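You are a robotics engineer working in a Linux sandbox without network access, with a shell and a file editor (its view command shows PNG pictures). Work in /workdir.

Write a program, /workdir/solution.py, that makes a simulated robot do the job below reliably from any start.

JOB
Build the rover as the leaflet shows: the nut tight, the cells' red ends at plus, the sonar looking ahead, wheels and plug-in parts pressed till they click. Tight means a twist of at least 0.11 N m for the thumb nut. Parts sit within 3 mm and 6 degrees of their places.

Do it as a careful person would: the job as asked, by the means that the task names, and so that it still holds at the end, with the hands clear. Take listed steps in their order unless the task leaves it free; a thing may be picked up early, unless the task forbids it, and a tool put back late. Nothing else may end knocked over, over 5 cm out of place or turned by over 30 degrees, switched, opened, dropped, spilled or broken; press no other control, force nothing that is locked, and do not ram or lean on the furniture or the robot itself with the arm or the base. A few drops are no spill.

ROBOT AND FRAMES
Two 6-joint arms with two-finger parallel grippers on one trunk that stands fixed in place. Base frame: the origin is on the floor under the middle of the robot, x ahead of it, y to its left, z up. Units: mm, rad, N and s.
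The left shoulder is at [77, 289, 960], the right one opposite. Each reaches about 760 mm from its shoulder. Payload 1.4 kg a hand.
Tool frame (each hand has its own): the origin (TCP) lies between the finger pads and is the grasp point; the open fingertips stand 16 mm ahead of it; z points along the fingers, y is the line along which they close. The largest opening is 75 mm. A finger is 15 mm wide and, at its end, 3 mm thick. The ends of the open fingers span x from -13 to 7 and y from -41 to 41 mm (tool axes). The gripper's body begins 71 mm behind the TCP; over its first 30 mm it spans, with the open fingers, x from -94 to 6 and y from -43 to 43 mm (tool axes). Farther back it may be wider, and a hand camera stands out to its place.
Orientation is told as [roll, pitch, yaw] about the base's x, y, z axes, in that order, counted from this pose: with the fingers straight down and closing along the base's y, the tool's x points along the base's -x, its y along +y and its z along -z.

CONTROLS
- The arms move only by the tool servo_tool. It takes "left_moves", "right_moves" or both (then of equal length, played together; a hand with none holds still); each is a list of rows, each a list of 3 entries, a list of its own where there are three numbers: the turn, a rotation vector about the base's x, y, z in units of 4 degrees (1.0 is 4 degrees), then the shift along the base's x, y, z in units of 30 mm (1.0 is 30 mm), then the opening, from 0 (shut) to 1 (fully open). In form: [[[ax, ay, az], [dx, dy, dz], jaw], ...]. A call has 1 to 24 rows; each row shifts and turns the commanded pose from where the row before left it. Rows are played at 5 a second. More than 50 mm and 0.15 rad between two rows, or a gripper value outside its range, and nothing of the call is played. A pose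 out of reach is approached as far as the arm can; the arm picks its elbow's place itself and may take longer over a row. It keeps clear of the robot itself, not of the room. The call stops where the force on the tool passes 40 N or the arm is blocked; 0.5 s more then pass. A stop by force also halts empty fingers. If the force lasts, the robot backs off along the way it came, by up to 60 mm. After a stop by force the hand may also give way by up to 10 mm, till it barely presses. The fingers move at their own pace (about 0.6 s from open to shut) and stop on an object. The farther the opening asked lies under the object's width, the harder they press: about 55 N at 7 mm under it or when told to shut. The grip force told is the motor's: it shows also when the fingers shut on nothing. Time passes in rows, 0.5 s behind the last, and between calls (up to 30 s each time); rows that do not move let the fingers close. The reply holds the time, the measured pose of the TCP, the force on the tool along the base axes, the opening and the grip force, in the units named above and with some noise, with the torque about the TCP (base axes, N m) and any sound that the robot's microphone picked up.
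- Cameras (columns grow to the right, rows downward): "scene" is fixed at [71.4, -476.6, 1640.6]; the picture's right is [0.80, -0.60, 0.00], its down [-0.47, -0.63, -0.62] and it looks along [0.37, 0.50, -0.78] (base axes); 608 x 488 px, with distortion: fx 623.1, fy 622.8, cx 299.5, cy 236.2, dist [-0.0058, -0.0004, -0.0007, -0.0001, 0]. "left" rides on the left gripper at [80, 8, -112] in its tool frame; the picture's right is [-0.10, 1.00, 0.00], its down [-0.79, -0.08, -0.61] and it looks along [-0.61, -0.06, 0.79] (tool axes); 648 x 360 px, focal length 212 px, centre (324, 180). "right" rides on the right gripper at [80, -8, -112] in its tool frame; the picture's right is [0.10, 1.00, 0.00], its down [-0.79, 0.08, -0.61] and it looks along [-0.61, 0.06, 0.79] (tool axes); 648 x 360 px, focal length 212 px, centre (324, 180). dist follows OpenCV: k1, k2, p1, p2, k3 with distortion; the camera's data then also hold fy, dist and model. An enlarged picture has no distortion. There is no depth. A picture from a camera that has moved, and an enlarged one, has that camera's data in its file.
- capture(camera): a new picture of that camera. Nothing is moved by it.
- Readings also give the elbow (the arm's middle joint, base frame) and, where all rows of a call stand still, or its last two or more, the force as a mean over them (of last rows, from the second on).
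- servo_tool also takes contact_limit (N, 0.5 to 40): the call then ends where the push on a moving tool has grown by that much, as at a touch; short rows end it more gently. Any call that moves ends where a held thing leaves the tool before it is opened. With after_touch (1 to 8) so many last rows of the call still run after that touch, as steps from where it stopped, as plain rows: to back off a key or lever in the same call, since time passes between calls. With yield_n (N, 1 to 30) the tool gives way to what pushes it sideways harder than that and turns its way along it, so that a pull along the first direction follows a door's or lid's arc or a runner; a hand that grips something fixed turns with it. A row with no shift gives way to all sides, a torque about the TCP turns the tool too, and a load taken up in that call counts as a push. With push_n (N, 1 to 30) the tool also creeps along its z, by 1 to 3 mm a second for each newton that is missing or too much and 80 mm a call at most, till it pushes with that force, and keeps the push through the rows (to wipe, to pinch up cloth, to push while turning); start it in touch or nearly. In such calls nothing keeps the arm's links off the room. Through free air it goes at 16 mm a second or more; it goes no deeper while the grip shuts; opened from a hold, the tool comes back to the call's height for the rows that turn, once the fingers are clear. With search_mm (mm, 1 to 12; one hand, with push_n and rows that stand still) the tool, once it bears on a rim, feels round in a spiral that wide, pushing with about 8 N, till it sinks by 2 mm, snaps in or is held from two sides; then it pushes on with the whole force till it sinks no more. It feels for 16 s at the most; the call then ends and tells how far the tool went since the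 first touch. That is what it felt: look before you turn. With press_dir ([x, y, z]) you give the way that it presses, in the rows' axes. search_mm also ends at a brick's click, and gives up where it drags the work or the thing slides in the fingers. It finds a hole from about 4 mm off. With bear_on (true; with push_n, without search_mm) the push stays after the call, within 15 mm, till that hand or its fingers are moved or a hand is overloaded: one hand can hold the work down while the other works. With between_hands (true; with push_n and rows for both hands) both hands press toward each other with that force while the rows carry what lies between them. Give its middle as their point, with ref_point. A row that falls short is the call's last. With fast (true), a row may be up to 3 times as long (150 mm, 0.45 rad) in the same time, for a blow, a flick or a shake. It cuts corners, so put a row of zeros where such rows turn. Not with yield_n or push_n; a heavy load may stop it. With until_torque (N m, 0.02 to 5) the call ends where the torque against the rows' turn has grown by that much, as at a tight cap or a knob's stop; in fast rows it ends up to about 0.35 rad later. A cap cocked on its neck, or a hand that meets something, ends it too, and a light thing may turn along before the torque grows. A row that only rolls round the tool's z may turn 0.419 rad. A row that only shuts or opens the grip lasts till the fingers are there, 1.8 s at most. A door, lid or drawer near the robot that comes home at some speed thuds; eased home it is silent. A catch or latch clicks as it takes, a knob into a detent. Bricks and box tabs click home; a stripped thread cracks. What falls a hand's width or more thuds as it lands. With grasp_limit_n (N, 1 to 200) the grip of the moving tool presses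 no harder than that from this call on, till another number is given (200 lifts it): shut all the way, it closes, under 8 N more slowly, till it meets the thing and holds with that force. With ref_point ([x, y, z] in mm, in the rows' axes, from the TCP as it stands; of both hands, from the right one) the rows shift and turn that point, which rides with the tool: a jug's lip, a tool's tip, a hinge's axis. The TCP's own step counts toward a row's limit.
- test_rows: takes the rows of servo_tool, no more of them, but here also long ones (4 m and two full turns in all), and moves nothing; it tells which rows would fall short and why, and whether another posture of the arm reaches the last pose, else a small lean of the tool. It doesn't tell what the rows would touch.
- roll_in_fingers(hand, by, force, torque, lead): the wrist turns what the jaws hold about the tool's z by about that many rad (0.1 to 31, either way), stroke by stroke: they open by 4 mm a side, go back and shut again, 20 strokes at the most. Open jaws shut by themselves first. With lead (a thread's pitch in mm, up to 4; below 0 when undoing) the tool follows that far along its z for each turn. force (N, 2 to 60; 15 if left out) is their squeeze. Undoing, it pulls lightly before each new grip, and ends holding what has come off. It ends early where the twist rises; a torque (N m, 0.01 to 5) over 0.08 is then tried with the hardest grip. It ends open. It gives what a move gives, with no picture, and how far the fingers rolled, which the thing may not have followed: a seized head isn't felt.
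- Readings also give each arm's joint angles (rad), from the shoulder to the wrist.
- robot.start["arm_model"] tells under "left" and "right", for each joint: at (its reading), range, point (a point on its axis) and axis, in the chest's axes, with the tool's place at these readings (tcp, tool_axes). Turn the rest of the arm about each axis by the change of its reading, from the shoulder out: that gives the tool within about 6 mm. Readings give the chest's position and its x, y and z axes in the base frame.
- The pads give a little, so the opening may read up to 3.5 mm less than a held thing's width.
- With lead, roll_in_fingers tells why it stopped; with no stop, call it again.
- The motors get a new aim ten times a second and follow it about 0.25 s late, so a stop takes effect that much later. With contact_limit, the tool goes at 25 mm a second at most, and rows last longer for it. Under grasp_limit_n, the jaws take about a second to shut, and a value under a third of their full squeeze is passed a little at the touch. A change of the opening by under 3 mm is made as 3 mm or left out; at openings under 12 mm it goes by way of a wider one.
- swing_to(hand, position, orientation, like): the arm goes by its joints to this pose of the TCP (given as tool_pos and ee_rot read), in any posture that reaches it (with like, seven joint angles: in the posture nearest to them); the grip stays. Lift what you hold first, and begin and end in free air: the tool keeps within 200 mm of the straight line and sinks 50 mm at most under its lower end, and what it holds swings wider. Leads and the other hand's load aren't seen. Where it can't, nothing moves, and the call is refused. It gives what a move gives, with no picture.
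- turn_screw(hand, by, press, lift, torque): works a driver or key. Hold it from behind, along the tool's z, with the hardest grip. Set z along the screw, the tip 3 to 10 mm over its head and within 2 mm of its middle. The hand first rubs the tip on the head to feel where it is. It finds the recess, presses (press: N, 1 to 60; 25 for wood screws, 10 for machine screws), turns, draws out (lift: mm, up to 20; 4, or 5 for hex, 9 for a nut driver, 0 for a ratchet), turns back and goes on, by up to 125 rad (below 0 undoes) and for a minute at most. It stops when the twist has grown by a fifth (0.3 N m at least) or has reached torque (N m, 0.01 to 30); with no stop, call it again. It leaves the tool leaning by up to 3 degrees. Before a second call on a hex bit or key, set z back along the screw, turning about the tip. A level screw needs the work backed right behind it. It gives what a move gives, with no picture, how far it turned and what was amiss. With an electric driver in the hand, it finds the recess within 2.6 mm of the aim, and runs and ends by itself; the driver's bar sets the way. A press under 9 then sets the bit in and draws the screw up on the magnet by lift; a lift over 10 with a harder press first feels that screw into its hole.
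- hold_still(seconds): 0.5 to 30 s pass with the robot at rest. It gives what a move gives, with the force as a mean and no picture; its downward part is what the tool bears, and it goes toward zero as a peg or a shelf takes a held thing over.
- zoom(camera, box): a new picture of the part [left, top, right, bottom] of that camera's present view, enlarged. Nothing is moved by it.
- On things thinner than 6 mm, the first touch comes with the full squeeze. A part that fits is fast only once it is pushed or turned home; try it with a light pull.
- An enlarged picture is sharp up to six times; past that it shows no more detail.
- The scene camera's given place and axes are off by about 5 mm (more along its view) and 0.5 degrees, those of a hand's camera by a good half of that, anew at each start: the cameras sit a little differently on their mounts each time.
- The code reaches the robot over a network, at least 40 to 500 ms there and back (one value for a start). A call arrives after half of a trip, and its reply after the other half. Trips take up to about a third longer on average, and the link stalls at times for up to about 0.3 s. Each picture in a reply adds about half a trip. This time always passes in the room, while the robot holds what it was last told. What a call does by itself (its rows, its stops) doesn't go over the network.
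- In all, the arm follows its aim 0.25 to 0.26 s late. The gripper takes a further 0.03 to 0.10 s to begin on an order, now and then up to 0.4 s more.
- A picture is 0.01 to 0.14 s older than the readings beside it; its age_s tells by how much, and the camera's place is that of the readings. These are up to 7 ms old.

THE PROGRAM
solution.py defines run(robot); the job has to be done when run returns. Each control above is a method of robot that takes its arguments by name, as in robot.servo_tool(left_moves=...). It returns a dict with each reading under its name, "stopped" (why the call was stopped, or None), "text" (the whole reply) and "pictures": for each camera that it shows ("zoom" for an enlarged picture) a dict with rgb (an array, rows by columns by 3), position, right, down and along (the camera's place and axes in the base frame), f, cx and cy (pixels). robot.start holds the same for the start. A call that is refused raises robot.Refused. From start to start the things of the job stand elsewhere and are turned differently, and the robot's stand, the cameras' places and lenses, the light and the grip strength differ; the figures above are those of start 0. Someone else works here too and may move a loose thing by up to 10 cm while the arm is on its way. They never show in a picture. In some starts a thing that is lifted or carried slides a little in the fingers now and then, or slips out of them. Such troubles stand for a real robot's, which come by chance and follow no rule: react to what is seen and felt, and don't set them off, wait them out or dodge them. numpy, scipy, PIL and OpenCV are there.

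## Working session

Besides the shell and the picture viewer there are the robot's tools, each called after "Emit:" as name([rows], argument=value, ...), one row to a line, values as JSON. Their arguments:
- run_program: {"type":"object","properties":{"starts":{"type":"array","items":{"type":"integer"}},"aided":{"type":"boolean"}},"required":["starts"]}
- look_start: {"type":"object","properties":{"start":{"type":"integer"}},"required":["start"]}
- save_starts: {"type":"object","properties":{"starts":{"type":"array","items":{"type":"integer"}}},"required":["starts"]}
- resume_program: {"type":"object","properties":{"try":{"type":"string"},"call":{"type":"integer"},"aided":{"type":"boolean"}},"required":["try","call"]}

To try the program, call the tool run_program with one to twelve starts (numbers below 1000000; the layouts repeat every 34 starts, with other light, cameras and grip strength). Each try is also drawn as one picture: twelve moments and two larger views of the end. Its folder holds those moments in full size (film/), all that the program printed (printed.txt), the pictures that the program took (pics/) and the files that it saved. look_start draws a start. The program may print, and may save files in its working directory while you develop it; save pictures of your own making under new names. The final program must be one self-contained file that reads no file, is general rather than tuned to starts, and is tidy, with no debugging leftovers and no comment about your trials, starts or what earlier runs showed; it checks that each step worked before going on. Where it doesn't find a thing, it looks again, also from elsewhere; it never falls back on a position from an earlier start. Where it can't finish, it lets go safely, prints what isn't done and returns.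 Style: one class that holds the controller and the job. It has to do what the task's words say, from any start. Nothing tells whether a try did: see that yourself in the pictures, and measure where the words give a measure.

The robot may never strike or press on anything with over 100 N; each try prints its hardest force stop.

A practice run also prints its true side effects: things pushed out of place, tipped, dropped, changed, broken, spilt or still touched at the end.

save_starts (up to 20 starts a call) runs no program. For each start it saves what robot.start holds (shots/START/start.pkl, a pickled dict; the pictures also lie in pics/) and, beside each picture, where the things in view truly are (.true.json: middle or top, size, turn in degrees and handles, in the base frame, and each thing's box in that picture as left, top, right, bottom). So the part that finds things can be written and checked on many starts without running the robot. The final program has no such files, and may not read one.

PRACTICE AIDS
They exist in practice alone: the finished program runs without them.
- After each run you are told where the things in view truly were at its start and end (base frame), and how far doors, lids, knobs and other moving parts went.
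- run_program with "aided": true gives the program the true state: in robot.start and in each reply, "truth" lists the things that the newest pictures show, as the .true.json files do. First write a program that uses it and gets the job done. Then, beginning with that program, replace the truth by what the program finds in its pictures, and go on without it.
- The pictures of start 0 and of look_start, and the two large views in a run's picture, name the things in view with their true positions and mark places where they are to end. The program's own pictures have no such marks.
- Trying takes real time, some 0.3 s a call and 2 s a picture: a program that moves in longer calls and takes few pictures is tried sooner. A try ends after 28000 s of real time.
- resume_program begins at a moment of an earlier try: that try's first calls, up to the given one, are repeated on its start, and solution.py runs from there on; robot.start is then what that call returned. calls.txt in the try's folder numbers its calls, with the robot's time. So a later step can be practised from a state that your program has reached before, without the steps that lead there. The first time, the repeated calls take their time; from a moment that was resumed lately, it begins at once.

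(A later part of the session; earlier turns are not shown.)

```bash
cd /workdir && cat src/h_plan.py src/h_station.py
```

```text
    # ------------------------------------------------------------ planning

    def obstacles(self, *without):
        heights = self.heights(*without)
        return SimpleNamespace(close=grown(heights, 2), near=grown(heights, 6), wide=grown(heights, 14))

    def costs(self, arm, tools, opening, obstacles):
        """How awkward each tool pose is to come down to; endless where it is out of reach or meets something."""
        angles, room = self.feasible(arm, tools)
        above = tools.copy()
        above[:, 2, 3] += 30
        room = np.minimum(room, self.feasible(arm, above)[1] + 0.1)
        good = np.flatnonzero((room > 0.1) & (np.abs(angles[:, 0]) < 1.3) & (tools[:, 0, 3] > 180))
        ends, rest = hand_points(opening)
        good = good[headroom(obstacles.close, tools[good], ends) > 1]
        good = good[headroom(obstacles.near, tools[good], rest) > 4]
        wrists = links(arm, angles[good])[1][:, 3:5] - 60 * Z
        good = good[(wrists[..., 2] > obstacles.wide[cells_of(wrists)]).all(axis=1)]
        tight = ((headroom(obstacles.near, tools[good], ends) < 1) * 0.5
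                 + np.clip(1 - headroom(obstacles.wide, tools[good], rest) / 15, 0, 1))
        costs = np.full(len(tools), np.inf)
        costs[good] = tight + 4 * np.maximum(0, 0.4 - room[good]) + 0.1 * np.abs(angles[good, 5])
        return costs

    def free_spots(self, part, obstacles, count=16):
        """Places on bare table, well apart, where a part can be put down, each with a cost."""
        bare = self.bare & (obstacles.close < self.table() + 1) & ~self.kept_clear
        room = cv2.distanceTransform(bare.astype(np.uint8), cv2.DIST_L2, 3) * CELL_MM
        places = MAP_PLACES[..., :2]
        reach = np.min([np.linalg.norm(places - arm.root[:2], axis=-1) for arm in self.arms], axis=0)
        merit = (np.minimum(room, 70) - 0.5 * np.maximum(0, np.abs(reach - 350) - 70)
                 - 0.1 * np.linalg.norm(places - self.chassis[:2, 3], axis=-1))
        merit[room < np.linalg.norm(part.kind.shape.corners, axis=1).max() + 14] = -np.inf
        spots = []
        while len(spots) < count and np.isfinite(merit.max()):
            best = np.unravel_index(merit.argmax(), MAP_SHAPE)
            spots.append((np.r_[places[best], self.table()], (70 - merit[best]) / 60))
            merit[np.linalg.norm(places - places[best], axis=-1) < 45] = -np.inf
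        if not spots:
            raise Setback("there is no room on the table")
        return spots

    def seating_costs(self, arm, kind, poses, hold):
        """What tells against each seat: a weak push; for a wheel, its spin, a slant sweep and a wrist that digs it in.

        The soft wrist gives way where the tyre rubs on the table, and that has to raise the wheel.
        """
        angles, places = solve(arm, poses @ hold.pose)[0], poses[:, :3, 3]
        if kind is WHEEL:
            _, joints, axes = links(arm, angles)
            ways = np.cross(axes, places[:, None] - joints)
            slant = np.sum(unit(ways[:, HEADING]) * poses[:, :3, 0], axis=1)
            rise = ways[:, 4, 2] * np.sign(np.sum(ways[:, 4] * poses[:, :3, 0], axis=1))
            return np.maximum(0, 40 - rise) / 6 + 10 * (1 - poses[:, 2, 2]) + 4 * (1 - slant ** 2)
        return np.maximum(0, 1.35 * kind.push - self.strength(arm, angles, places, -Z)[0]) / 2 if kind.push else 0

    def whim(self, count=None):
        """Something to add to costs, so that a step that has failed is tried another way."""
        return 0.6 * self.tries * self.random.random(count)

    def best_moves(self, kind, starts, goals, goal_costs, seating, obstacles):
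        """For each start pose, the cheapest way to take the part and bring it to one of the goal poses."""
        takes, puts = (np.array([variants(kind, pose) for pose in poses]) for poses in (starts, goals))
        if not seating:
            puts = puts[:, :1]
        goal_costs, puts = np.repeat(goal_costs, puts.shape[1]), puts.reshape(-1, 4, 4)
        totals, moves = np.full(len(starts), np.inf), [None] * len(starts)
        seated = any(apart(self.chassis @ seat, starts[0])[0] < 5 for seat in kind.seats)
        for hold, arm in itertools.product(holds(kind, upward(starts[0]), upward(goals[0]), seated, seating), self.arms):
            tools = takes @ hold.pose
            take = self.costs(arm, tools.reshape(-1, 4, 4), hold.width + 8, obstacles).reshape(takes.shape[:2])
            if np.isinf(take.min()):
                continue
            put = self.costs(arm, puts @ hold.pose, hold.width + (2 if seating else 8), obstacles) + goal_costs
            if seating and (good := np.isfinite(put)).any():
                put[good] += self.seating_costs(arm, kind, puts[good], hold)
            tilting = (hold.tilts[0] / 45) ** 2 + (hold.tilts[1] / (14 if seating else 45)) ** 2
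            cost = take.min(axis=1) + put.min() + tilting + hold.width / 100 + self.whim()
            for k in np.flatnonzero(cost < totals):
                totals[k], moves[k] = cost[k], SimpleNamespace(
                    arm=arm, hold=hold, start=takes[k, take[k].argmin()], goal=puts[put.argmin()], seating=seating,
                    chassis=self.chassis)
        return totals, moves

    def plan(self, part, seats):
        """The first move of the shortest series that brings a part to a seat, putting it down on the way if need be.

        With no seats, it is a move that puts the part out of the way. Where there is no such move, it is None.
        """
        kind, obstacles = part.kind, self.obstacles(part)
        spots = functools.lru_cache(None)(lambda: self.free_spots(part, obstacles))

        def onward(starts, stops):
            if not stops and not seats:
                return np.zeros(len(starts)), None
            goals, costs = staged(stops) if stops else (self.chassis @ np.array(seats), np.zeros(len(seats)))
            if not len(goals) or (not stops and upward(starts[0])[2] != 1):
                return np.full(len(starts), np.inf), [None] * len(starts)
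            return self.best_moves(kind, starts, goals, costs, not stops, obstacles)

        @functools.lru_cache(None)
        def staged(stops):
            poses, costs = resting_poses(kind, np.array(stops[0]), spots())
            ways = len(variants(kind, poses[0, 0]))
            distinct = max(1, poses.shape[1] // ways)
            costs = costs + np.tile(onward(poses[:, :distinct].reshape(-1, 4, 4), stops[1:])[0].reshape(-1, distinct),
                                    poses.shape[1] // distinct)
            return poses[np.isfinite(costs)], costs[np.isfinite(costs)]

        flat, usual = part.floor is not None, [tuple(rest) for rest in kind.rests[:2]]
        best, start = (np.inf, None), laid_flat(kind, part.pose, self.table() + part.floor) if flat else part.pose
        for length in range(0 if seats and flat else 1, 5):
            for stops in itertools.product(*[dict.fromkeys(usual + [tuple(upward(start))]), usual, usual, usual][:length]):
                ups = np.array([upward(start), *stops])
                if (ups[-1][2] == 1 or not seats) and all(a @ b >= 0 for a, b in zip(ups, ups[1:])):
                    (cost,), (move,) = onward(start[None], stops)
                    if cost + 3 * length < best[0]:
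                        best = cost + 3 * length, move
            if best[0] < 3 * length + 6:
                break
        return best[1]

    # ------------------------------------------------------------ the chassis's place

    def on_wheels(self):
        return sum(part.kind is WHEEL and part.fast for part in self.parts) == 2

    def stiff_parts(self):
        return [part for part in self.parts if part.stiff and part.seat is not None and not part.fast]

    def awkwardness(self, poses):
        """How ill each pose of the chassis suits the work that is left.

        Both arms have to press the wheels, and one all the rest. An arm pushes the harder the nearer to its shoulder.
        """
        roots = np.array([arm.root[:2] for arm in self.arms])
        stiff = [part.seat[:, 3] for part in self.stiff_parts()]
        marks = np.einsum("nij,pj->pni", poses[:, :2], [(0, AXLE, 0, 1), (0, PEG, 0, 1), (0, FRONT, 0, 1), *stiff])
        spans, aside = marks[:, :, None] - roots, np.abs(marks[0, :, 1])
        axle, peg, front, *seats = np.linalg.norm(spans, axis=-1)
        excess = [peg.min(axis=1) - 485, front.min(axis=1) - 420, 255 - marks[1:3, :, 0].min(axis=0)]
        if self.on_wheels():
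            excess += [3 * (seat.min(axis=1) - 355) for seat in seats]
        else:
            lever = np.abs(np.einsum("nai,ni->na", spans[0], poses[:, :2, 1])).max(axis=1)
            excess += [2 * (axle.min(axis=1) - 448), axle.max(axis=1) - 630, lever - 390, 4 * bool(stiff) * (lever - 350),
                       80 - aside, aside - 180, 12 * (poses[:, 0, 0] / 0.3) ** 2]
        return np.maximum(0, excess).sum(axis=0) / 12

    def plan_station(self):
        """The poses through which the chassis is slid to a good place, and the loose parts that are in its way."""
        loose, rolls = [part for part in self.parts if part.seat is None], self.on_wheels()
        outlines = np.array([carry(part.pose, block(part.kind.size)) for part in loose]).reshape(-1, 8, 3)
        late = np.array([part.kind not in (MOTOR, CLAMP, NUT) and not rolls for part in loose], bool)
        headings = range(0, 360, 15) if rolls else [way + off for way in (-90, 90) for off in range(-20, 21, 10)]
        goals = np.array([self.chassis] + [frame((x, y, self.chassis[2, 3]), axes) for axes in (turn(Z, a) for a in headings)
                                           for x in range(300, 490, 10) for y in range(-300, 301, 10)])
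        deck, hubs = (np.array(list(itertools.product(np.linspace(-x, x, 13), np.linspace(*y, 25), [0])))
                      for x, y in ((58, (-130, 130)), (92, (AXLE - 30, AXLE + 30))))
        turns = np.arccos(np.clip(goals[:, :3, 0] @ self.chassis[:3, 0], -1, 1))
        counts = (np.linalg.norm((goals - self.chassis)[:, :3, 3], axis=1) / 8 + 14 * turns).astype(int) + 1
        costs, best = self.awkwardness(goals) + (np.arange(len(goals)) > 0) + counts / 25, (np.inf, [self.chassis], [])
        for k in np.argsort(costs):
            if costs[k] > best[0]:
                break
            if (turns[k] > 2 and not self.stiff_parts()) or not self.bare[cells_of(carry(goals[k], np.vstack([deck, hubs])))].all():
                continue
            path = [nudged(self.chassis, gap(self.chassis, goals[k]) * share) for share in np.linspace(0, 1, counts[k] + 1)[1:]]
            local = np.array([carry(inverse(pose), outlines)[..., :2] for pose in path])
            in_way = overlap(local, (72 if rolls or self.stiff_parts() else 60, 132)).any(axis=0) | overlap(local[-1], (66, 136))
            in_way = in_way * (k > 0) | overlap(local[-1] - (0, AXLE), (125, 36)) & late | overlap(local[-1] - (0, AXLE), (75, 14))
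            cost = costs[k] + 0.7 * in_way.sum()
            if cost < best[0] and all(self.bare[cells_of(carry(pose, 0.9 * deck))].all() for pose in path):
                best = cost, path, list(itertools.compress(loose, in_way))
        return best[1:]

    def keep_clear(self, path):
        """Reserve the table that the chassis sweeps, and that which the hands need beside the wheels."""
        zone = np.zeros(MAP_SHAPE, np.float32)
        for pose in path:
            stamp(zone, SimpleNamespace(bodies=[block((136 if self.on_wheels() or self.stiff_parts() else 112, 256, 2))]), pose)
        stamp(zone, SimpleNamespace(bodies=[block((330, 70, 2), (0, AXLE, 0))]), path[-1])
        self.kept_clear = zone > 0

    def plan_drag(self, path):
        """The arm, and its tool's pose on the chassis, that holds a pair of cell clips through most of the poses."""
        obstacles, options = self.obstacles(), []
        for arm, x, y, tilt, spin in itertools.product(self.arms, (-24, 24), CELL_ROWS, range(-20, 21, 10), (0, 180)):
            hold = frame((x, y, DECK + 3), turn(Y, tilt) @ turn(Z, spin) @ DOWN) @ frame(-TIP)
            rooms = np.minimum.accumulate(self.feasible(arm, np.array(path) @ hold)[1])
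            cost = self.costs(arm, shifted(self.chassis @ hold, 10 * Z)[None], 33, obstacles)[0] + (tilt / 20) ** 2
            options.append((cost + 20 * np.mean(rooms < 0.1) + 4 * np.mean(np.maximum(0, 0.4 - rooms)), arm, hold, rooms))
        cost, arm, hold, rooms = min(options, key=lambda option: option[0])
        if not cost < 20:
            raise Setback("the chassis is out of reach")
        return arm, hold, np.array(path)[rooms >= 0.1]

    def drag(self, path):
        arm, hold, path = self.plan_drag(path)
        arm.opening = 35.0
        self.travel(arm, solve(arm, shifted(self.chassis @ hold, 45 * Z))[0], 3)
        for height in (20, 0):
            self.sight_chassis(arm, carry(self.chassis, hold[:3, 3]), 5, 2)
            self.settle(arm, shifted(self.chassis @ hold, height * Z))
        self.grip(arm, 0)
        if abs(self.width(arm) - 23.5) > 3:
            self.let_go(arm, 35)
            raise Setback("the fingers missed the chassis")
        hold = inverse(self.chassis) @ self.tool(arm)
        self.follow(arm, solve(arm, path @ hold)[0], 3)
        self.relax(arm)
        moved = self.tool(arm) @ inverse(hold)
        self.expect_chassis(moved[:2, 3], np.degrees(np.arctan2(moved[1, 0], moved[0, 0])))
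        self.let_go(arm, 35)
        self.sight_chassis(arm, self.chassis[:3, 3], 8, 4)

    def station(self):
        """Slide the chassis to where the arms work well on it, first putting aside the parts that are in the way."""
        path, in_way = self.plan_station() if self.tries < 4 else ([self.chassis], [])
        self.keep_clear(path)
        self.tell("station", path[-1][:2, 3], np.degrees(np.arctan2(path[-1][1, 0], path[-1][0, 0])), [part.kind.name for part in in_way])
        for part in in_way:
            if move := self.plan(part, []):
                self.take(part, move)
                self.put_down(part, move)
        if np.greater(apart(self.chassis, path[-1]), 1).any():
            self.drag(path)
            if np.greater(apart(self.chassis, path[-1]), (12, 6)).any():
                raise Setback("the chassis is not yet in its place")
        self.keep_clear([self.chassis])
        self.bearable = self.awkwardness(self.chassis[None])[0] + 2.5
```

```bash
cd /workdir && cat src/i_handle.py
```

```text
    # ------------------------------------------------------------ taking and putting

    def see_part(self, pic, part, mm, degrees):
        """Look for a part that lies within so many mm and degrees of where it was last seen, or failing that nearby."""
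        flat, others = part.floor is not None, self.scenery(pic, part)

        def sought(floor, mm, degrees):
            guess = laid_flat(part.kind, part.pose, self.table() + floor) if flat else part.pose
            seen = self.match(pic, part.kind.shape, guess, others, (mm, mm, 0.8 if flat else 3),
                              (0.5, 0.5, degrees) if flat else degrees, seek=2.5 * mm,
                              turns=10 * np.arange(-(degrees // 8), degrees // 8 + 1))
            seen.floor = floor
            return seen

        seen = sought(part.floor, mm, degrees)
        by_board = flat and grown(self.board.astype(np.uint8), 30)[cells_of(part.pose[:3, 3])]
        for floor in dict.fromkeys([part.floor] + [0.0, BOARD] * bool(by_board)):
            if seen.score < 0.7 and (moved := sought(floor, 12, 24)).score > max(seen.score + 0.12, part.kind.likeness):
                seen = moved
        self.tell("part", part, pic, seen, part.pose)
        if seen.score > 0.75 * part.kind.likeness:
            part.pose, part.floor = seen.pose, seen.floor
        return seen.score > 0.75 * part.kind.likeness

    def see_load(self, pic):
        """Find how the part sits between the fingers: as it was taken, unless a slide fits clearly better.

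        The picture tells little of a shift along the line of sight, so a slide is taken to be mostly downward.
        Edges behind the part can feign a slide; its skin then still looks as it did. It has none before it is lifted.
        """
        part, across = pic.arm.load, pic.tool[:3, 1]
        pose = pic.tool @ part.taken

        def sought(way, mm, degrees):
            side = unit(np.cross(across, way))
            return self.match(pic, part.kind.shape, pose, self.scenery(pic, part), mm, (1, degrees, 1),
                              np.c_[side, across, np.cross(side, across)], seek=2 * max(mm))

        seen = sought(pose[:3, 3] - pic.pose[:3, 3], (0.8, 0.4, 0.25), 2)
        leeway = ((1.3, 0.4, 4), 10) if part.skin else ((1.3, 0.4, 0.3), 3)
        if seen.mark < 0.8 and (slid := sought(Z, *leeway)).mark > max(seen.mark + 0.12, part.kind.likeness):
            self.tell("slid", round(slid.score, 2), np.round(gap(pose, slid.pose) * (1, 1, 1, 57, 57, 57), 1), part.skin and (round(agreement(pic, pose, *part.skin), 2), round(agreement(pic, slid.pose, *part.skin), 2)))
            if not part.skin or agreement(pic, pose, *part.skin) < agreement(pic, slid.pose, *part.skin):
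                seen, part.taken = slid, inverse(pic.tool) @ slid.pose
        self.tell("load", part, pic, seen)
        part.held = inverse(pic.tool) @ seen.pose if seen.score > 0.8 * part.kind.likeness else part.taken

    def eye_load(self, arm):
        self.check_load(arm)
        part = arm.load
        pic = self.photo(arm, carry(self.tool(arm), part.held[:3, 3]), 50 + part.kind.size.max())
        self.see_load(pic)
        local = inverse(pic.pose) @ pic.tool @ part.held
        rays = unit(carry(local, self.random.uniform(-0.42, 0.42, (1500, 3)) * part.kind.size))
        depth, hidden = (cast([thing], np.zeros(3), rays)[0] for thing in ((part.kind.shape, local), self.scenery(pic)[0]))
        points = (rays.T * depth).T[depth < hidden]
        part.taken, part.skin = part.held, (carry(inverse(local), points), colours_at(pic.rgb, pixels(pic, points[None])))

    def take(self, part, move):
        arm, hold, kind = move.arm, move.hold, part.kind
        part.pose, arm.opening = frame(part.pose[:3, 3], move.start[:3, :3]), min(FULL_OPENING, hold.width + 12)

        def above(mm):
            return shifted(part.pose @ hold.pose, mm * Z)

        self.travel(arm, solve(arm, above(30))[0], 3)
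        if not self.see_part(self.photo(arm, part.pose[:3, 3], 90), part, 4, 8):
            self.lose(part, "is not where it was")
        if np.greater(apart(part.pose, move.start), (14, 15)).any():
            raise Setback(f"the {kind.name} has been moved")
        self.settle(arm, above(kind.depth + 4 + (kind.shape.corners @ upward(part.pose)).max()), 2.5, 6)
        self.settle(arm, above(0))
        if self.see_part(self.photo(arm, part.pose[:3, 3], 70), part, 1.5, 2):
            self.settle(arm, above(0))
        held = inverse(self.tool(arm)) @ part.pose
        across = held[:3, :3] @ hold.pose[:3, 1]
        part.taken = part.held = nudged(held, np.r_[-held[1, 3] * Y, np.cross(across, Y)])
        self.grip(arm, 0, grasp_limit_n=200)
        self.tell("grip", part, hold.width, self.width(arm), gap(inverse(hold.pose), part.held))
        if not -4.5 < self.width(arm) - hold.width < 1.5:
            self.let_go(arm, hold.width + 12)
            self.lose(part, "was missed by the fingers")
        arm.load, part.width, part.skin = part, self.width(arm), None
        self.eye_load(arm)
        self.lift(arm, 40, 2)
        self.eye_load(arm)

    def let_go(self, arm, opening):
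        self.grip(arm, opening)
        arm.load = None
        self.lift(arm, 45)

    def lose(self, part, how):
        self.parts.remove(part)
        self.lost_at = self.pose_of(part)[:3, 3]
        if part.kind is WHEEL:
            self.lost_wheel = self.pose_of(part)
        raise Setback(f"the {part.kind.name} {how}")

    def check_load(self, arm):
        if self.width(arm) < arm.load.width - 4:
            part, arm.load = arm.load, None
            part.pose = self.tool(arm) @ part.held
            self.lose(part, "slipped out of the fingers")

    def put_down(self, part, move):
        arm = move.arm
        self.travel(arm, solve(arm, shifted(move.goal @ inverse(part.held), 25 * Z))[0], 3)
        self.eye_load(arm)
        goal = move.goal @ inverse(part.held)
        self.settle(arm, shifted(goal, 4 * Z), 3, 3)
        self.glide(arm, shifted(goal, -3 * Z), 2)
        self.push(arm, move.goal[:3, 3], [-Z, -2 * Z])
        self.relax(arm)
        part.pose, part.floor = move.goal, 0.0
        self.let_go(arm, part.width + 11)
        if not self.see_part(self.photo(arm, part.pose[:3, 3], 80), part, 3, 8):
            self.lose(part, "is not where it was put")

    def set_aside(self, arm):
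        """Put a load down on the table much as it is held; from a little higher if the fingers reach too far under it."""
        part = arm.load
        obstacles, pose = self.obstacles(part), self.tool(arm) @ part.held
        poses, spot_costs = resting_poses(part.kind, upward(pose), self.free_spots(part, obstacles))
        for mm in (0, 3, 6, 10):
            goals = frame(mm * Z) @ poses.reshape(-1, 4, 4)
            costs = spot_costs.ravel() + self.costs(arm, goals @ inverse(part.held), part.width + 8, obstacles)
            if np.isfinite(costs.min()):
                return self.put_down(part, SimpleNamespace(arm=arm, goal=goals[costs.argmin()]))
        raise Setback(f"there is no room to put the {part.kind.name} down")

    def draw_near(self, part):
        """Slide a part that cannot be taken where it lies to a handier place, under the tips of the shut fingers."""
        height = (part.kind.shape.corners @ upward(part.pose)).max() * Z
        arm, tool = self.fingertips_on(part, part.pose[:3, 3] + height, 8)
        self.travel(arm, solve(arm, shifted(tool, 25 * Z))[0], 3)
        if not self.see_part(self.photo(arm, part.pose[:3, 3], 90), part, 4, 8):
            self.lose(part, "is not where it was")
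        top, ways = part.pose[:3, 3] + height, np.array([turn(Z, degrees)[0] for degrees in range(0, 360, 15)])
        lanes = top + np.linspace(20, 70, 6)[:, None, None] * ways
        crowding = grown(self.heights(part) - np.float32(self.table()), part.kind.size.max() / 2)[cells_of(lanes)]
        costs = (np.abs(np.linalg.norm((lanes[-1] - arm.root)[:, :2], axis=1) - 380) + 3 * np.minimum(crowding, 15).sum(axis=0)
                 + 100 * ~self.bare[cells_of(lanes[-1])])
        way = 70 * ways[costs.argmin()]
        self.tell("slide", part.kind.name, arm.side, top.round(), way.round(), tool[:3, 2])
        self.settle(arm, shifted(tool, top - carry(tool, TIP) + 4 * Z), 2, 2)
        self.sweep(arm, SHOULDER, 7, -Z)
        commands = np.array(self.commands(arm, self.straight(arm, shifted(self.tool(arm), way), 5)))
        self.send([(arm, commands + self.pushing(arm, self.joints(arm), top, -4 * Z))], 2)
        self.relax(arm)
        self.lift(arm, 30, 2)
        part.pose = shifted(part.pose, way)
        if not self.see_part(self.photo(arm, part.pose[:3, 3], 120), part, 8, 16):
            self.lose(part, "is not where it was slid")

    def sight_load(self, arm, seat):
        """By how much the load misses a pose in the chassis's frame."""
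        self.check_load(arm)
        self.see_load(self.sight_chassis(arm, carry(self.chassis, seat[:3, 3]), span=110))
        miss = gap(seat, inverse(self.chassis) @ self.tool(arm) @ arm.load.held)
        self.tell("miss", arm.load, miss)
        return miss

    def line_up(self, arm, pose, ways, mm, along, **options):
        """Hold the load at a pose in the chassis's frame, by sight."""
        def measure():
            return np.kron(np.eye(2), self.chassis[:3, :3]) @ self.sight_load(arm, pose)

        return self.trim(arm, measure, arm.load.held[:3, 3], ways, mm, along, **options)

    def approach(self, arm, pose, ways, mm, along):
        self.glide(arm, shifted(self.chassis @ pose @ inverse(arm.load.held), 3 * Z), 6, 1)
        return self.line_up(arm, pose, ways, mm, along)

    def lower_in(self, arm, mouth):
        """Line the load up over the mouth of its seat, let it down by the shoulder alone, and wiggle it in."""
        point = carry(self.chassis, mouth[:3, 3])
        down = self.arc(arm, SHOULDER, point, -Z)
        if self.approach(arm, shifted(mouth, -4 * down @ self.chassis[:3, :3]), [down], 0.6, 2.2):
            self.sweep(arm, SHOULDER, 9, -Z)
            circle = [2 * turn(Z, degrees)[0] - 3 * Z for degrees in range(0, 600, 60)]
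            self.push(arm, point, [-1.5 * Z, -3 * Z, *circle, -4 * Z])

    def stand_wheel(self, arm):
        """Let the wheel stand free on the table, which is at its shaft's level, and take it again just as it stands."""
        wheel, level = arm.load, WHEEL.seats[0][2, 3]
        self.grip(arm, wheel.width + 5)
        self.grip(arm, 0)
        self.check_load(arm)
        pic = self.sight_chassis(arm, carry(self.tool(arm), wheel.held[:3, 3]), span=110)
        guess = pic.tool @ wheel.held
        guess[2, 3] = self.chassis[2, 3] + level
        seen = self.match(pic, WHEEL.shape, guess, self.scenery(pic, wheel), (2, 2, 0.2), 2, seek=6)
        self.tell("stood", round(seen.score, 2), np.round(gap(pic.tool @ wheel.held, seen.pose) * (1, 1, 1, 57, 57, 57), 1))
        if seen.score > WHEEL.likeness:
            wheel.taken = wheel.held = inverse(pic.tool) @ seen.pose

    def slide_on(self, arm, seat):
        """Stand a wheel on the table before its shaft, line it up by the wrist, and sweep it on by the arm's first joint."""
        inward, axes = way_in(WHEEL, seat), self.chassis[:3, :3]
        mouth, side = shifted(seat, -WHEEL.travel * inward), np.cross(Z, inward)
        point = carry(self.chassis, mouth[:3, 3])
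        down, across = self.arc(arm, SHOULDER, point, -Z), self.arc(arm, HEADING, point, axes @ inward)
        start, headway = shifted(mouth, 0.7 * inward + 0.1 * Z - 10 * across @ axes), across @ axes @ inward
        self.sight_load(arm, mouth)
        for aims in ((0, 0, 0.8, -0.8), (0, 0.6, -0.6, 1.3, -1.3)):
            self.approach(arm, shifted(start, -4 * down @ axes), [down, across], 1.2, 2.5)
            self.sweep(arm, SHOULDER, self.sight_load(arm, mouth)[2] + 3, -Z)
            self.stand_wheel(arm)
            for aim in aims:
                self.line_up(arm, shifted(start, aim * side), [across], 0.3, 7, tries=6, wrist_only=True)
                miss = self.sight_load(arm, mouth)[:3]
                for _ in range(3):
                    if miss @ inward < -0.5:
                        self.sweep(arm, HEADING, 4 - miss @ inward / headway, across)
                    else:
                        wiggle = [1.5 * inward + np.cos(a) * side + (np.sin(a) - 0.4) * Z for a in range(10)]
                        self.push(arm, point, np.array([*wiggle, inward - 0.3 * Z]) @ axes.T)
                    miss = self.sight_load(arm, mouth)[:3]
                    if miss @ inward > 1.4:
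                        self.glide(arm, shifted(self.tool(arm), (12.5 - miss @ inward) * axes @ inward), 2)
                        miss = self.sight_load(arm, mouth)[:3]
                    if miss @ inward > 1.4 or (miss @ inward > -1 and abs(miss @ side) > 1.8):
                        break
                self.tell("force", self.force(arm), self.chassis[:2, 3])
                if miss @ inward > WHEEL.bite and np.linalg.norm(np.cross(miss, inward)) < 2.5:
                    return
                self.relax(arm)
                self.sweep(arm, HEADING, 9 + max(0, miss @ inward) / headway, -across)
        raise Setback("the wheel does not go on")

    def enter(self, arm, seat):
        """Bring the load into the mouth of its seat. Where it lands beside that, draw back and aim anew.

        Later aims differ mostly along the line of sight, in which the part's place in the fingers is least sure.
        """
        kind, drift, level = arm.load.kind, np.zeros(3), X + Y
        mouth = shifted(seat, kind.travel * Z)
        self.sight_load(arm, mouth)
        sight = unit((mouth[:3, 3] - (inverse(self.chassis) @ self.tool(arm) @ self.mount(arm))[:3, 3]) * level)
        for mm in (0, 0, 0.9, -0.9, 1.6, -1.6, 0.5, -0.5):
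            self.lower_in(arm, shifted(mouth, mm * sight + drift))
            miss = self.sight_load(arm, mouth)[:3]
            self.tell("force", self.force(arm), self.chassis[:2, 3])
            if self.clicked() or (-miss[2] > kind.bite and np.linalg.norm(miss[:2]) < 2.5):
                return
            drift = (0.5 * drift - 0.3 * np.clip(miss - mm * sight, -2, 2) + self.random.normal(0, 0.25, 3)) * level
            self.relax(arm)
            self.glide(arm, shifted(self.tool(arm), 8 * Z), 4, 0)
        raise Setback(f"the {kind.name} does not go in")

    def push(self, arm, point, forces):
        """Add forces to the push at a point, one for each row."""
        self.send([(arm, self.command(arm) + self.pushing(arm, self.joints(arm), point, np.array(forces)))], 1)

    def bear(self, pushes, start, peak):
        """Raise the force of each push from start to a peak, and ease it off to one that can be kept up; gives that.

        At the peak the hands sway, so that a part which is jammed against a wall of its seat comes free.
        """
        end = min(peak, *(push.lasting for push in pushes))
        rise, fall = np.linspace(start, peak, int(abs(peak - start) / 4) + 2)[1:], np.linspace(peak, end, 4)[1:] if end < peak else []
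        forces, sways = np.r_[rise, [peak] * len(SWAYS), fall], np.pad(SWAYS, ((len(rise), len(fall)), (0, 0)))
        self.send([(push.arm, push.base + np.clip(forces[:, None] * (push.per_newton + sways @ push.sway), -LEADS, LEADS))
                   for push in pushes])
        self.tell("bear", peak, end, [round(np.linalg.norm(self.force(push.arm))) for push in pushes])
        return end

    def bear_till(self, done, pushes, least, most):
        """Push harder step by step till it is done, within what the arms can give; gives the hardest push."""
        force, hardest, most = 4, 0, min(most, *(push.most for push in pushes))
        with contextlib.suppress(Cramped):
            for peak in (*range(least, most, 4), most, most):
                if not done():
                    force, hardest = self.bear(pushes, force, peak), peak
        return hardest

    def loaded(self, arm, point, way):
        """What it takes for a hand to push at a point, and to sway.

        Pushing down, it sways sideways and twists. Pushing along the level, it rocks as the mirror image of the other hand.
        """
        angles = self.joints(arm)
        most, lasting = self.strength(arm, angles, point, way)
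        sways = np.eye(6)[[0, 1, 5]] if way[2] < -0.5 else np.pad(60 * np.array([np.cross(Z, way), way[1] * Z]), ((0, 1), (3, 0)))
        return SimpleNamespace(arm=arm, base=self.motors(arm), per_newton=self.pushing(arm, angles, point, way), most=most,
                               lasting=lasting, sway=sways @ jacobian(arm, angles, point) / STIFFNESS)

    def press(self, arm, point, kind, most):
        """Push a part down at a point; one that clicks, till it does so, with no more than so many newtons."""
        self.push(arm, point, [-2 * Z, -4 * Z])
        if kind.push:
            self.bear_till(self.clicked, [self.loaded(arm, point, -Z)], kind.push // 2, most)

    def relax(self, *arms):
        """Take the push off the hands, leaving them where they are."""
        self.send([(arm, np.linspace(self.command(arm), self.motors(arm), 7)[1:]) for arm in arms], 1)

    def seat(self, part, move):
        """Put the load in its seat, and press it home unless it is one that takes both hands."""
        arm, kind = move.arm, part.kind
        seat = inverse(move.chassis) @ move.goal
        inward = way_in(kind, seat)
        above = shifted(seat, 14 * Z - (kind.travel + 5) * inward + (kind is WHEEL) * (16 * Z - 4 * inward))
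        self.travel(arm, solve(arm, self.chassis @ above @ inverse(part.held))[0], 3)
        (self.slide_on if kind is WHEEL else self.enter)(arm, seat)
        home, part.seat = self.chassis @ seat, min(kind.seats, key=lambda listed: apart(listed, seat)[0])
        if kind not in (NUT, WHEEL):
            self.glide(arm, shifted(home @ inverse(part.held), -2 * Z), 3, 1)
            self.press(arm, home[:3, 3], kind, min(34, 2 * kind.push))
        self.relax(arm)
        self.let_go(arm, part.width + 8)
        self.loosen_chassis(1, 0.5)
        part.fast = part.has_clicked = self.clicked() and kind.push > 0
        if not part.fast:
            self.inspect(part, self.sight_chassis(arm, home[:3, 3]))
            part.fast = kind in (MOTOR, CLAMP) and part.proud < 1.5

    def see_seated(self, pic, part):
        """Look for a part in its seat, and note how far it stands proud of that."""
        kind, inward = part.kind, way_in(part.kind, part.seat)
        proud = 0 if part.fast else 4 if kind in (NUT, WHEEL) else 2
        seen = self.match(pic, kind.shape, self.chassis @ shifted(part.seat, -proud * inward), self.scenery(pic, part),
                          0.7 + (proud + 1) * np.abs(inward), 2.5, self.chassis[:3, :3], seek=3 + proud)
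        miss = gap(part.seat, inverse(self.chassis) @ seen.pose)
        self.tell("inspect", part, pic, seen, miss)
        part.proud, seen.shown = -miss[:3] @ inward, seen.score > 0.8 * kind.likeness
        seen.seated = seen.shown and np.linalg.norm(np.cross(miss[:3], inward)) < 3.5 and -4 < part.proud < kind.travel - 1.5
        return seen

    def inspect(self, part, pic=None):
        """Make sure that a part is in its seat, looking from up to three sides."""
        for pic in (pic, None, None):
            seen = self.see_seated(pic or self.view_seat(part), part)
            if seen.seated:
                return
        if not seen.shown:
            self.lose(part, "is not in its seat")
        self.unseat(part, seen.pose, "is beside its seat")

    def view_seat(self, part, slant=0.7):
        """A picture of a part's seat from above, slanting to some side."""
        place, best = self.pose_of(part)[:3, 3], Z + slant * unit(self.random.normal(size=3) * (1, 1, 0))
        return self.sight_chassis(self.look_from(place, 170, 350, lambda ways: ways @ best), place, 5, 2)

    def unseat(self, part, pose, how):
        part.pose, part.floor, part.seat, part.fast, part.has_clicked = pose, None, None, False, False
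        raise Setback(f"the {part.kind.name} {how}")

    def tell(self, *args):
        pass
```

```bash
cd /workdir && cat src/j_steps.py src/k_job.py
```

```text
    # ------------------------------------------------------------ work for two hands

    def bracing(self, arm, points, obstacles, force):
        """Tool poses for shut fingers to press down with a force at one of the points, with their costs, best first."""
        turns = np.array(list(itertools.product(range(0, 360, 20), (0, 15, 30, 45, 55, 65), range(0, 360, 30))))
        axes = Rotation.from_euler("ZYZ", turns, degrees=True).as_matrix() @ DOWN
        tips = np.array([frame(point, a) for point in points for a in axes])
        costs = self.costs(arm, frame(12 * Z) @ tips @ frame(-TIP), 0, obstacles) + 3 * (1 + tips[:, 2, 2])
        best = np.argsort(costs)[:min(400, np.isfinite(costs).sum())]
        tools = tips[best] @ frame(-TIP)
        most = self.strength(arm, solve(arm, tools)[0], tips[best, :3, 3], -Z)[0]
        costs = costs[best] + np.maximum(0, force - most) / 2 + self.whim(len(best))
        return tools[np.argsort(costs)], np.sort(costs)

    def fingertips_on(self, part, point, force):
        """The arm, and its tool's pose, that best presses on a point of a part with shut fingers."""
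        options = [(arm, *self.bracing(arm, [point], self.obstacles(), force)) for arm in self.arms]
        options = [(costs[0], arm, tools[0]) for arm, tools, costs in options if len(tools)]
        if not options:
            raise Setback(f"there is no room to press on the {part.kind.name}")
        _, arm, tool = min(options, key=lambda option: option[0])
        arm.opening = 5.0
        return arm, tool

    def plan_strokes(self, nut):
        """The arm that turns the nut, its poses on the chassis through a stroke, and the other arm's pose."""
        obstacles, best = self.obstacles(nut), (np.inf, None)
        ring = np.array([nut.seat @ frame((0, 0, -2), turn(Z, -a) @ DOWN) @ frame(-TIP) for a in range(0, 720, 10)])
        for arm in self.arms:
            other, costs = self.partner(arm), self.costs(arm, self.chassis @ ring, 36, obstacles)
            braces, brace_costs = self.bracing(other, carry(self.chassis, [(-20, MIDDLE, DECK), (0, FRONT, DECK + 6)]), obstacles, 18)
            angles = solve(arm, self.chassis @ ring)[0]
            rooms = np.array([clearance(other, solve(other, braces)[0], arm, at[None]) for at in angles[:36]] * 2)
            for first, count in itertools.product(range(36), (7, 10, 13, 16)):
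                stroke = np.s_[first:first + count]
                room = rooms[stroke].min(axis=0)
                total = costs[stroke].max() + brace_costs + np.where(room > 25, np.maximum(0, 70 - room) / 15, np.inf) + 24 / count
                if len(total) and total.min() < best[0]:
                    best = total.min(), (arm, ring[stroke], braces[total.argmin()])
                    self.facts = arm.side, count, round(total.min(), 1), round(room[total.argmin()])
        if best[1] is None:
            raise Setback("there is no room to turn the nut")
        return best[1]

    def hold_down(self, arm, goal):
        """Press the chassis on the table with shut fingers."""
        arm.opening, point = 0.0, carry(goal, TIP)
        self.travel(arm, solve(arm, shifted(goal, 35 * Z))[0], 2)
        self.settle(arm, shifted(goal, 10 * Z), 3, 5)
        self.glide(arm, shifted(goal, -8 * Z), 4, 1)
        self.push(arm, point, np.linspace(0, -min(15, 0.85 * self.loaded(arm, point, -Z).lasting) * Z, 7))

    def twist(self, arm):
        """The torque with which a hand turns clockwise, the friction of its wrist included."""
        return self.reading[arm.side + "_moment"][2]

    def nut_is_down(self, arm, nut):
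        """Whether the nut may have reached its seat."""
        seen = self.see_seated(self.sight_chassis(arm, self.pose_of(nut)[:3, 3], 5, 2, 110), nut)
        return not seen.seated or nut.proud < 0.3

    def stroke(self, arm, poses, firm):
        """Take the nut at the first of the poses and turn it through the others; gives the highest twist.

        A light grip slips before the thread can come to harm. A firm one goes in small steps, and ends once the nut is tight.
        """
        if np.greater(apart(self.tool(arm), self.chassis @ poses[0]), (9, 15)).any():
            self.lift(arm, 25)
            self.route(arm, solve(arm, shifted(self.chassis @ poses[0], 25 * Z))[0], 2)
        self.settle(arm, self.chassis @ poses[0], 1.5, 1.5)
        self.grip(arm, 0, grasp_limit_n=200 if firm else 10)
        shift = gap(self.chassis @ poses[0], self.tool(arm))[:3] * (1, 1, 0) - 2 * Z
        path, twist = solve(arm, np.array([shifted(self.chassis @ pose, shift) for pose in poses]))[0], 0
        for done in range(1, len(path)) if firm else [len(path) - 1]:
            self.follow(arm, path[done if firm else 1:done + 1], 1)
            twist = max(twist, self.twist(arm))
            if twist > TIGHT:
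                break
        self.tell("twist", firm, done, round(twist, 2), self.width(arm), self.heard)
        self.grip(arm, 38)
        self.swing(arm, self.motors(arm))
        self.follow(arm, solve(arm, np.array([shifted(self.chassis @ pose, 2 * Z) for pose in poses[:done][::-1]]))[0], 2)
        return twist

    def tighten(self, nut):
        """Run the nut down and tighten it with one hand, while the other keeps the chassis from turning along."""
        arm, poses, brace = self.plan_strokes(nut)
        other, twist, stiff = self.partner(arm), 0, 0
        self.hold_down(other, brace)
        arm.opening = 38.0
        self.route(arm, solve(arm, shifted(self.chassis @ poses[0], 25 * Z))[0], 2)
        for _ in range(360 // len(poses)):
            firm = self.nut_is_down(arm, nut) or twist > 0.1
            twist = self.stroke(arm, poses, firm)
            stiff += firm and twist > 0.17
            if tight := stiff > 2 or (firm and twist > TIGHT):
                break
        self.lift(arm, 45)
        self.relax(other)
        self.lift(other, 45)
        self.inspect(nut, self.sight_chassis(arm, self.pose_of(nut)[:3, 3], 5, 2, 110))
        nut.fast = tight and nut.proud < 1
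        if not nut.fast:
            raise Setback("the nut is not tight")

    def together(self, paths):
        """Follow a path of true joint angles with each arm at the same time."""
        commands = [np.array(self.commands(arm, path)) for arm, path in zip(self.arms, paths)]
        rows = np.arange(max(map(len, commands)))
        self.send([(arm, angles[np.minimum(rows, len(angles) - 1)]) for arm, angles in zip(self.arms, commands)], 2)

    def plan_squeeze(self, wheels):
        """For each arm, the wheel on its side and the tool's pose in that wheel's frame from which the two push hardest.

        The poses that are commanded for a hard push lie far beyond the wheels, where they have to pass each other.
        """
        obstacles, forces, costs, mosts, aims = self.obstacles(*wheels), np.arange(12, 41, 4), [], [], []
        wheels = sorted(wheels, key=lambda wheel: -self.pose_of(wheel)[1, 3])
        poses = np.array([frame(-5 * lean[:, 2], lean @ turn(Y, tilt) @ turn(Z, spin) @ DOWN) @ frame(-TIP)
                          for lean in (turn(X, a) for a in range(-30, 31, 10)) for tilt in range(30, 60, 5) for spin in (0, 180)])
        for arm, wheel in zip(self.arms, wheels):
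            pose = self.pose_of(wheel) @ frame(wheel.proud * X)
            angles, hub, way = solve(arm, pose @ poses)[0], pose[:3, 3], -pose[:3, 0]
            most, lasting = self.strength(arm, angles, hub, way)
            costs.append(np.maximum(*(self.costs(arm, pose @ frame(mm * X) @ poses, 54, obstacles) for mm in (0, 22)))
                         - lasting / 20 + self.whim(len(poses)))
            mosts.append(most)
            aims.append(np.stack([at + self.pushing(arm, at, hub, np.outer(forces, way)) for at in angles], axis=1))
        gaps = np.array([[clearance(self.arms[1], rights, self.arms[0], left[None]) for left in lefts] for lefts, rights in zip(*aims)])
        hardest = np.minimum(np.minimum.outer(*mosts), 8 + 4 * np.logical_and.accumulate(gaps > -28).sum(axis=0))
        totals = np.add.outer(*costs) - hardest / 2
        if np.isinf(totals.min()):
            raise Setback("there is no room to press the wheels")
        best = np.unravel_index(totals.argmin(), totals.shape)
        self.facts = hardest[best], [most[k] for most, k in zip(mosts, best)], gaps[(slice(None), *best)].round()
        return list(zip(self.arms, wheels, poses[list(best)]))

    def see_wheels(self, wheels):
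        self.loosen_chassis(3, 2)
        for wheel in wheels:
            wheel.fast = False
            self.inspect(wheel, self.view_seat(wheel, 0))

    def grip_wheels(self, grips):
        """Bring the hands to the wheels from outside, and shut them; gives whether each has got hold of one."""
        def beside(wheel, hold, mm, up=0):
            return shifted(self.pose_of(wheel) @ frame((wheel.proud + mm) * X) @ hold, up * Z)

        self.route(self.arms[1], self.arms[1].home, 0)
        for arm, wheel, hold in grips:
            arm.opening = 58.0
            self.route(arm, solve(arm, beside(wheel, hold, 26, 40))[0], 3)
            self.settle(arm, beside(wheel, hold, 22), 2, 2)
            self.see_chassis(self.photo(arm, self.pose_of(wheel)[:3, 3], 170), 4, 1)
            self.glide(arm, beside(wheel, hold, 0, 1), 5)
            self.settle(arm, beside(wheel, hold, 0), 1.5, 2)
        for arm in self.arms:
            arm.opening = 0.0
        self.send([(arm, []) for arm in self.arms], 6, grasp_limit_n=200)
        self.tell("gripped", [self.width(arm) for arm in self.arms])
        return all(abs(self.width(arm) - 42) < 2.5 for arm in self.arms)

    def wheel_pushes(self, grips):
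        return [self.loaded(arm, self.pose_of(wheel)[:3, 3], -self.pose_of(wheel)[:3, 0]) for arm, wheel, _ in grips]

    def pull_wheels(self, grips):
        """Pull lightly on both wheels; gives by how many mm one has come off, which is 0 where both hold."""
        before = apart(*(self.tool(arm) for arm in self.arms))[0]
        for newtons in (10, 14, 17):
            self.bear(self.wheel_pushes(grips), 0, -newtons)
            self.relax(*self.arms)
            self.tell("pulled", round(apart(*(self.tool(arm) for arm in self.arms))[0] - before, 1))
            if (parted := apart(*(self.tool(arm) for arm in self.arms))[0] - before) > 12:
                return parted
        return 0

    def squeeze_wheels(self, wheels):
        """Take a wheel in each hand and press till both have clicked, each hand holding against the other.

        A wheel does not click the wrong way round. So one that has withstood a hard press, and then comes off silently
        under a light pull, is taken to face the other way.
        """
        self.see_wheels(wheels)
        grips, clicked_before, fast, parted = self.plan_squeeze(wheels), any(wheel.has_clicked for wheel in wheels), False, 0
        outward = [self.pose_of(wheel)[:3, 0] for _, wheel, _ in grips]

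        def clicks():
            return clicked_before + self.heard.count("snap") - self.heard.count("pop")

        if self.grip_wheels(grips):
            hardest = self.bear_till(lambda: clicks() > 1, self.wheel_pushes(grips), WHEEL.push // 2, 41)
            for _ in range(2):
                self.relax(*self.arms)
            fast = clicks() > 1
            if not fast and hardest > 33 - 2 * self.tries and (self.tries > 1 or not all(wheel.ends_told for wheel in wheels)):
                fast = not (parted := self.pull_wheels(grips))
            for wheel in wheels:
                wheel.has_clicked, wheel.stiff = fast or clicks() > 0, wheel.stiff or (self.tries > 0 and hardest < 37)
        for arm in self.arms:
            arm.opening = 58.0
        self.send([(arm, []) for arm in self.arms], 4)
        self.together([self.straight(arm, shifted(self.tool(arm), 25 * way + 10 * Z), 6) for arm, way in zip(self.arms, outward)])
        for arm in self.arms:
            self.lift(arm, 50)
        if parted:
            self.recover()
            wheel = min(wheels, key=lambda wheel: self.see_seated(self.view_seat(wheel, 0), wheel).score)
            self.unseat(wheel, self.pose_of(wheel) @ frame(parted * X, turn(Z, 180 * ("pop" not in self.heard))), "has come off")
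        if not fast:
            raise Setback("a wheel is not pressed home")
        self.see_wheels(wheels)
        for wheel in wheels:
            wheel.fast = True

    def press_home(self, part):
        """Press a part that stands proud of its seat with the fingertips."""
        self.inspect(part)
        top = self.pose_of(part)[:3, 3] + part.kind.size[2] / 2 * Z
        arm, tool = self.fingertips_on(part, top, 41 if part.stiff else 1.35 * part.kind.push)
        tool = inverse(self.chassis) @ tool
        self.travel(arm, solve(arm, shifted(self.chassis @ tool, 30 * Z))[0], 3)
        self.sight_chassis(arm, top)
        self.settle(arm, shifted(self.chassis @ tool, (4 + max(0, part.proud)) * Z), 1, 2)
        self.sweep(arm, SHOULDER, 9, -Z)
        self.press(arm, top, part.kind, 41 if part.stiff else min(38, 2 * part.kind.push))
        self.relax(arm)
        self.lift(arm, 45)
        if not self.clicked():
            self.inspect(part, self.sight_chassis(arm, top))
            if part.kind.push and not part.has_clicked and not part.stiff:
                part.stiff, self.bearable = True, -1.0
                raise Setback(f"the {part.kind.name} needs a harder push")
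            if part.proud > 1.5 or (part.kind.push and not part.has_clicked):
                part.ends_told = False
                self.unseat(part, shifted(self.pose_of(part), 2 * Z), "does not go home")
        part.fast = part.has_clicked = True

    # ------------------------------------------------------------ the job

    def tell_ends(self, part):
        """Find the top of the sonar by how high its eyes sit, and that of another plug-in box by its label."""
        axes, twin = part.pose[:3, :3], frame(axes=turn(Y, 180))
        arm = self.look_from(part.pose[:3, 3], 140, 400, lambda ways: np.minimum(np.abs(ways @ axes[:, 2]), 0.8)
                             - (part.kind is SONAR) * 0.6 * ways @ axes[:, 1])
        pic = self.photo(arm, part.pose[:3, 3], 70)
        if not self.see_part(pic, part, 4, 8):
            part.pose = part.pose @ twin
            if not self.see_part(pic, part, 4, 8):
                self.lose(part, "is not where it was")
        local = inverse(pic.pose) @ part.pose
        if part.kind is not SONAR:
            end, steps = np.sign(inverse(local)[2, 3]), np.linspace(-4, 4, 17)
            face = carry(local, [[(x, y, end * part.kind.size[2] / 2) for x in steps] for y in steps])
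            dark, bright = np.percentile(colours_at(pic.rgb, pixels(pic, face)).min(axis=-1), (15, 92))
            marks, part.ends_told = (end * (bright - 1.5 * dark - 10), 0), True
        else:
            marks = [fit(pic, SONAR.shape, pose, self.scenery(pic, part), None, spread(0.5, 1), (1.0, 0.7)).metal
                     for pose in (local, local @ twin)]
            part.ends_told = abs(axes[2, 2]) > 0.7
        self.tell("ends", part, pic, marks)
        if marks[1] > marks[0]:
            part.pose = part.pose @ twin

    def mount_part(self, part):
        """Bring a part to a free seat of its kind, by way of as many new grips as it needs."""
        seats = self.free_seats(part.kind)
        if part.kind is WHEEL:
            seats = [seat @ frame(axes=turn(X, degrees)) for seat in seats for degrees in (0, -15, 15)]
        slides = 0
        for _ in range(9):
            if part.kind in (CONTROLLER, RADIO, SENSOR, SONAR) and not part.ends_told:
                self.tell_ends(part)
            if not (move := self.plan(part, seats)):
                if (slides := slides + 1) > 3 or part.floor != 0:
                    self.lose(part, "cannot be taken as it was seen to lie")
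                self.draw_near(part)
                continue
            self.tell("plan", part, move)
            self.take(part, move)
            if move.seating:
                return self.seat(part, move)
            self.put_down(part, move)
        raise Setback(f"the {part.kind.name} cannot be brought to its seat")

    def search(self):
        """Look for the missing parts from many places, beginning where the last one was lost."""
        middle = self.chassis[:3, 3]
        near = middle if self.lost_at is None else np.r_[self.lost_at[:2], self.table()]
        places = [np.array([x, y, self.table()]) for x in (340, 480, 620) for y in range(-450, 451, 180)]
        for place in [near, middle] * 2 + sorted(places, key=lambda place: np.linalg.norm(place - near)):
            if place is near:
                self.gather_seated(near)
            if not self.missing():
                break
            slant = Z + 0.5 * unit(self.random.normal(size=3))
            arm = self.look_from(place, 240, 520, lambda ways: ways @ slant)
            self.scan(arm, self.lost_at is not None)
            if self.missing() and self.lost_at is not None and np.linalg.norm(place - middle) < 130:
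                self.gather_strays(arm)
        self.chart()
        if self.missing():
            self.lost_at = near
            raise Setback(f"a {self.missing()[0].name} is nowhere to be seen")

    def recover(self):
        """After a setback: get the hands free and clear, and see where the chassis is."""
        self.relax(*self.arms)
        for arm in self.arms:
            if arm.load and (arm.load.seat is not None or self.width(arm) < arm.load.width - 4):
                if arm.load.seat is None:
                    self.check_load(arm)
                self.let_go(arm, arm.load.width + 8)
            elif self.tool(arm)[2, 3] < self.table() + 70:
                if not arm.load and self.width(arm) > arm.opening + 5:
                    self.grip(arm, self.width(arm) + 9)
                try:
                    self.lift(arm, 45)
                except Cramped:
                    self.free(arm)
        for arm in self.arms:
            if arm.load:
                self.set_aside(arm)
        try:
            self.sight_chassis(self.look_down(self.chassis[:3, 3]), self.chassis[:3, 3], 8, 3, 220)
        except Setback:
            self.find_chassis()

    def get_ready(self):
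        """Find the chassis, learn how each arm errs, and survey the table."""
        for arm in self.arms:
            self.swing(arm, self.motors(arm))
        self.find_chassis()
        for arm in self.arms:
            self.overlook(arm, 420, self.chassis[1, 3] + np.sign(arm.root[1]) * 200)
            if not (self.learn_mount(arm) and self.calibrate(arm)):
                raise Setback(f"the {arm.side} camera does not show the chassis well")
        self.survey()
        self.ready = True

    def next_step(self):
        """What is to be done next in the leaflet's order, as words and a call; None once the rover is built."""
        if not self.ready:
            return "find the parts", self.get_ready
        if self.missing():
            return f"find the {self.missing()[0].name}", self.search
        if self.awkwardness(self.chassis[None])[0] > self.bearable:
            return "bring the chassis within reach", self.station
        for kind in LEAFLET_ORDER:
            parts = [part for part in self.parts if part.kind is kind]
            proud = [part for part in parts if part.seat is not None and not part.fast]
            loose = [part for part in parts if part.seat is None]
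            if proud and kind not in (NUT, WHEEL):
                return f"press the {kind.name} home", functools.partial(self.press_home, proud[0])
            if loose:
                return f"mount the {kind.name}", functools.partial(self.mount_part, min(loose, key=lambda part: part.pose[0, 3]))
            if proud and kind is NUT:
                return "tighten the thumb nut", functools.partial(self.tighten, proud[0])
            if proud:
                return "press the wheels home", functools.partial(self.squeeze_wheels, parts)
        return None

    def build(self):
        """Work through the leaflet. After a setback the step is tried anew, with the chassis put right if it fails again."""
        setbacks, patience, shaken = collections.Counter(), 36, False
        while step := self.next_step():
            words, call = step
            self.heard, self.tries = "", setbacks[words]
            held_fast = [part for part in self.parts if part.fast and part.kind.push]
            if self.tries > 6 or not patience:
                break
            try:
                if shaken and self.ready:
                    self.recover()
                else:
                    self.tell("step", words)
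                    call()
                    del setbacks[words]
                shaken = False
            except Setback as setback:
                print(f"Setback ({words}): {setback}.")
                self.tell("setback", setback)
                setbacks[words], patience, shaken = self.tries + 1, patience - 1, True
                if self.tries % 2:
                    self.bearable = -1.0
            for part in held_fast if "pop" in self.heard else ():
                part.fast = False
        self.retire()
        print(f"Not done: {step[0]}, and what follows that in the leaflet." if step else "The rover is built.")

    def retire(self):
        """Let go of what is held, and draw both arms back."""
        for arm in self.arms:
            for action in (self.set_aside,) * bool(arm.load) + (lambda arm: self.route(arm, arm.home, 2),):
                with contextlib.suppress(Setback):
                    action(arm)
```

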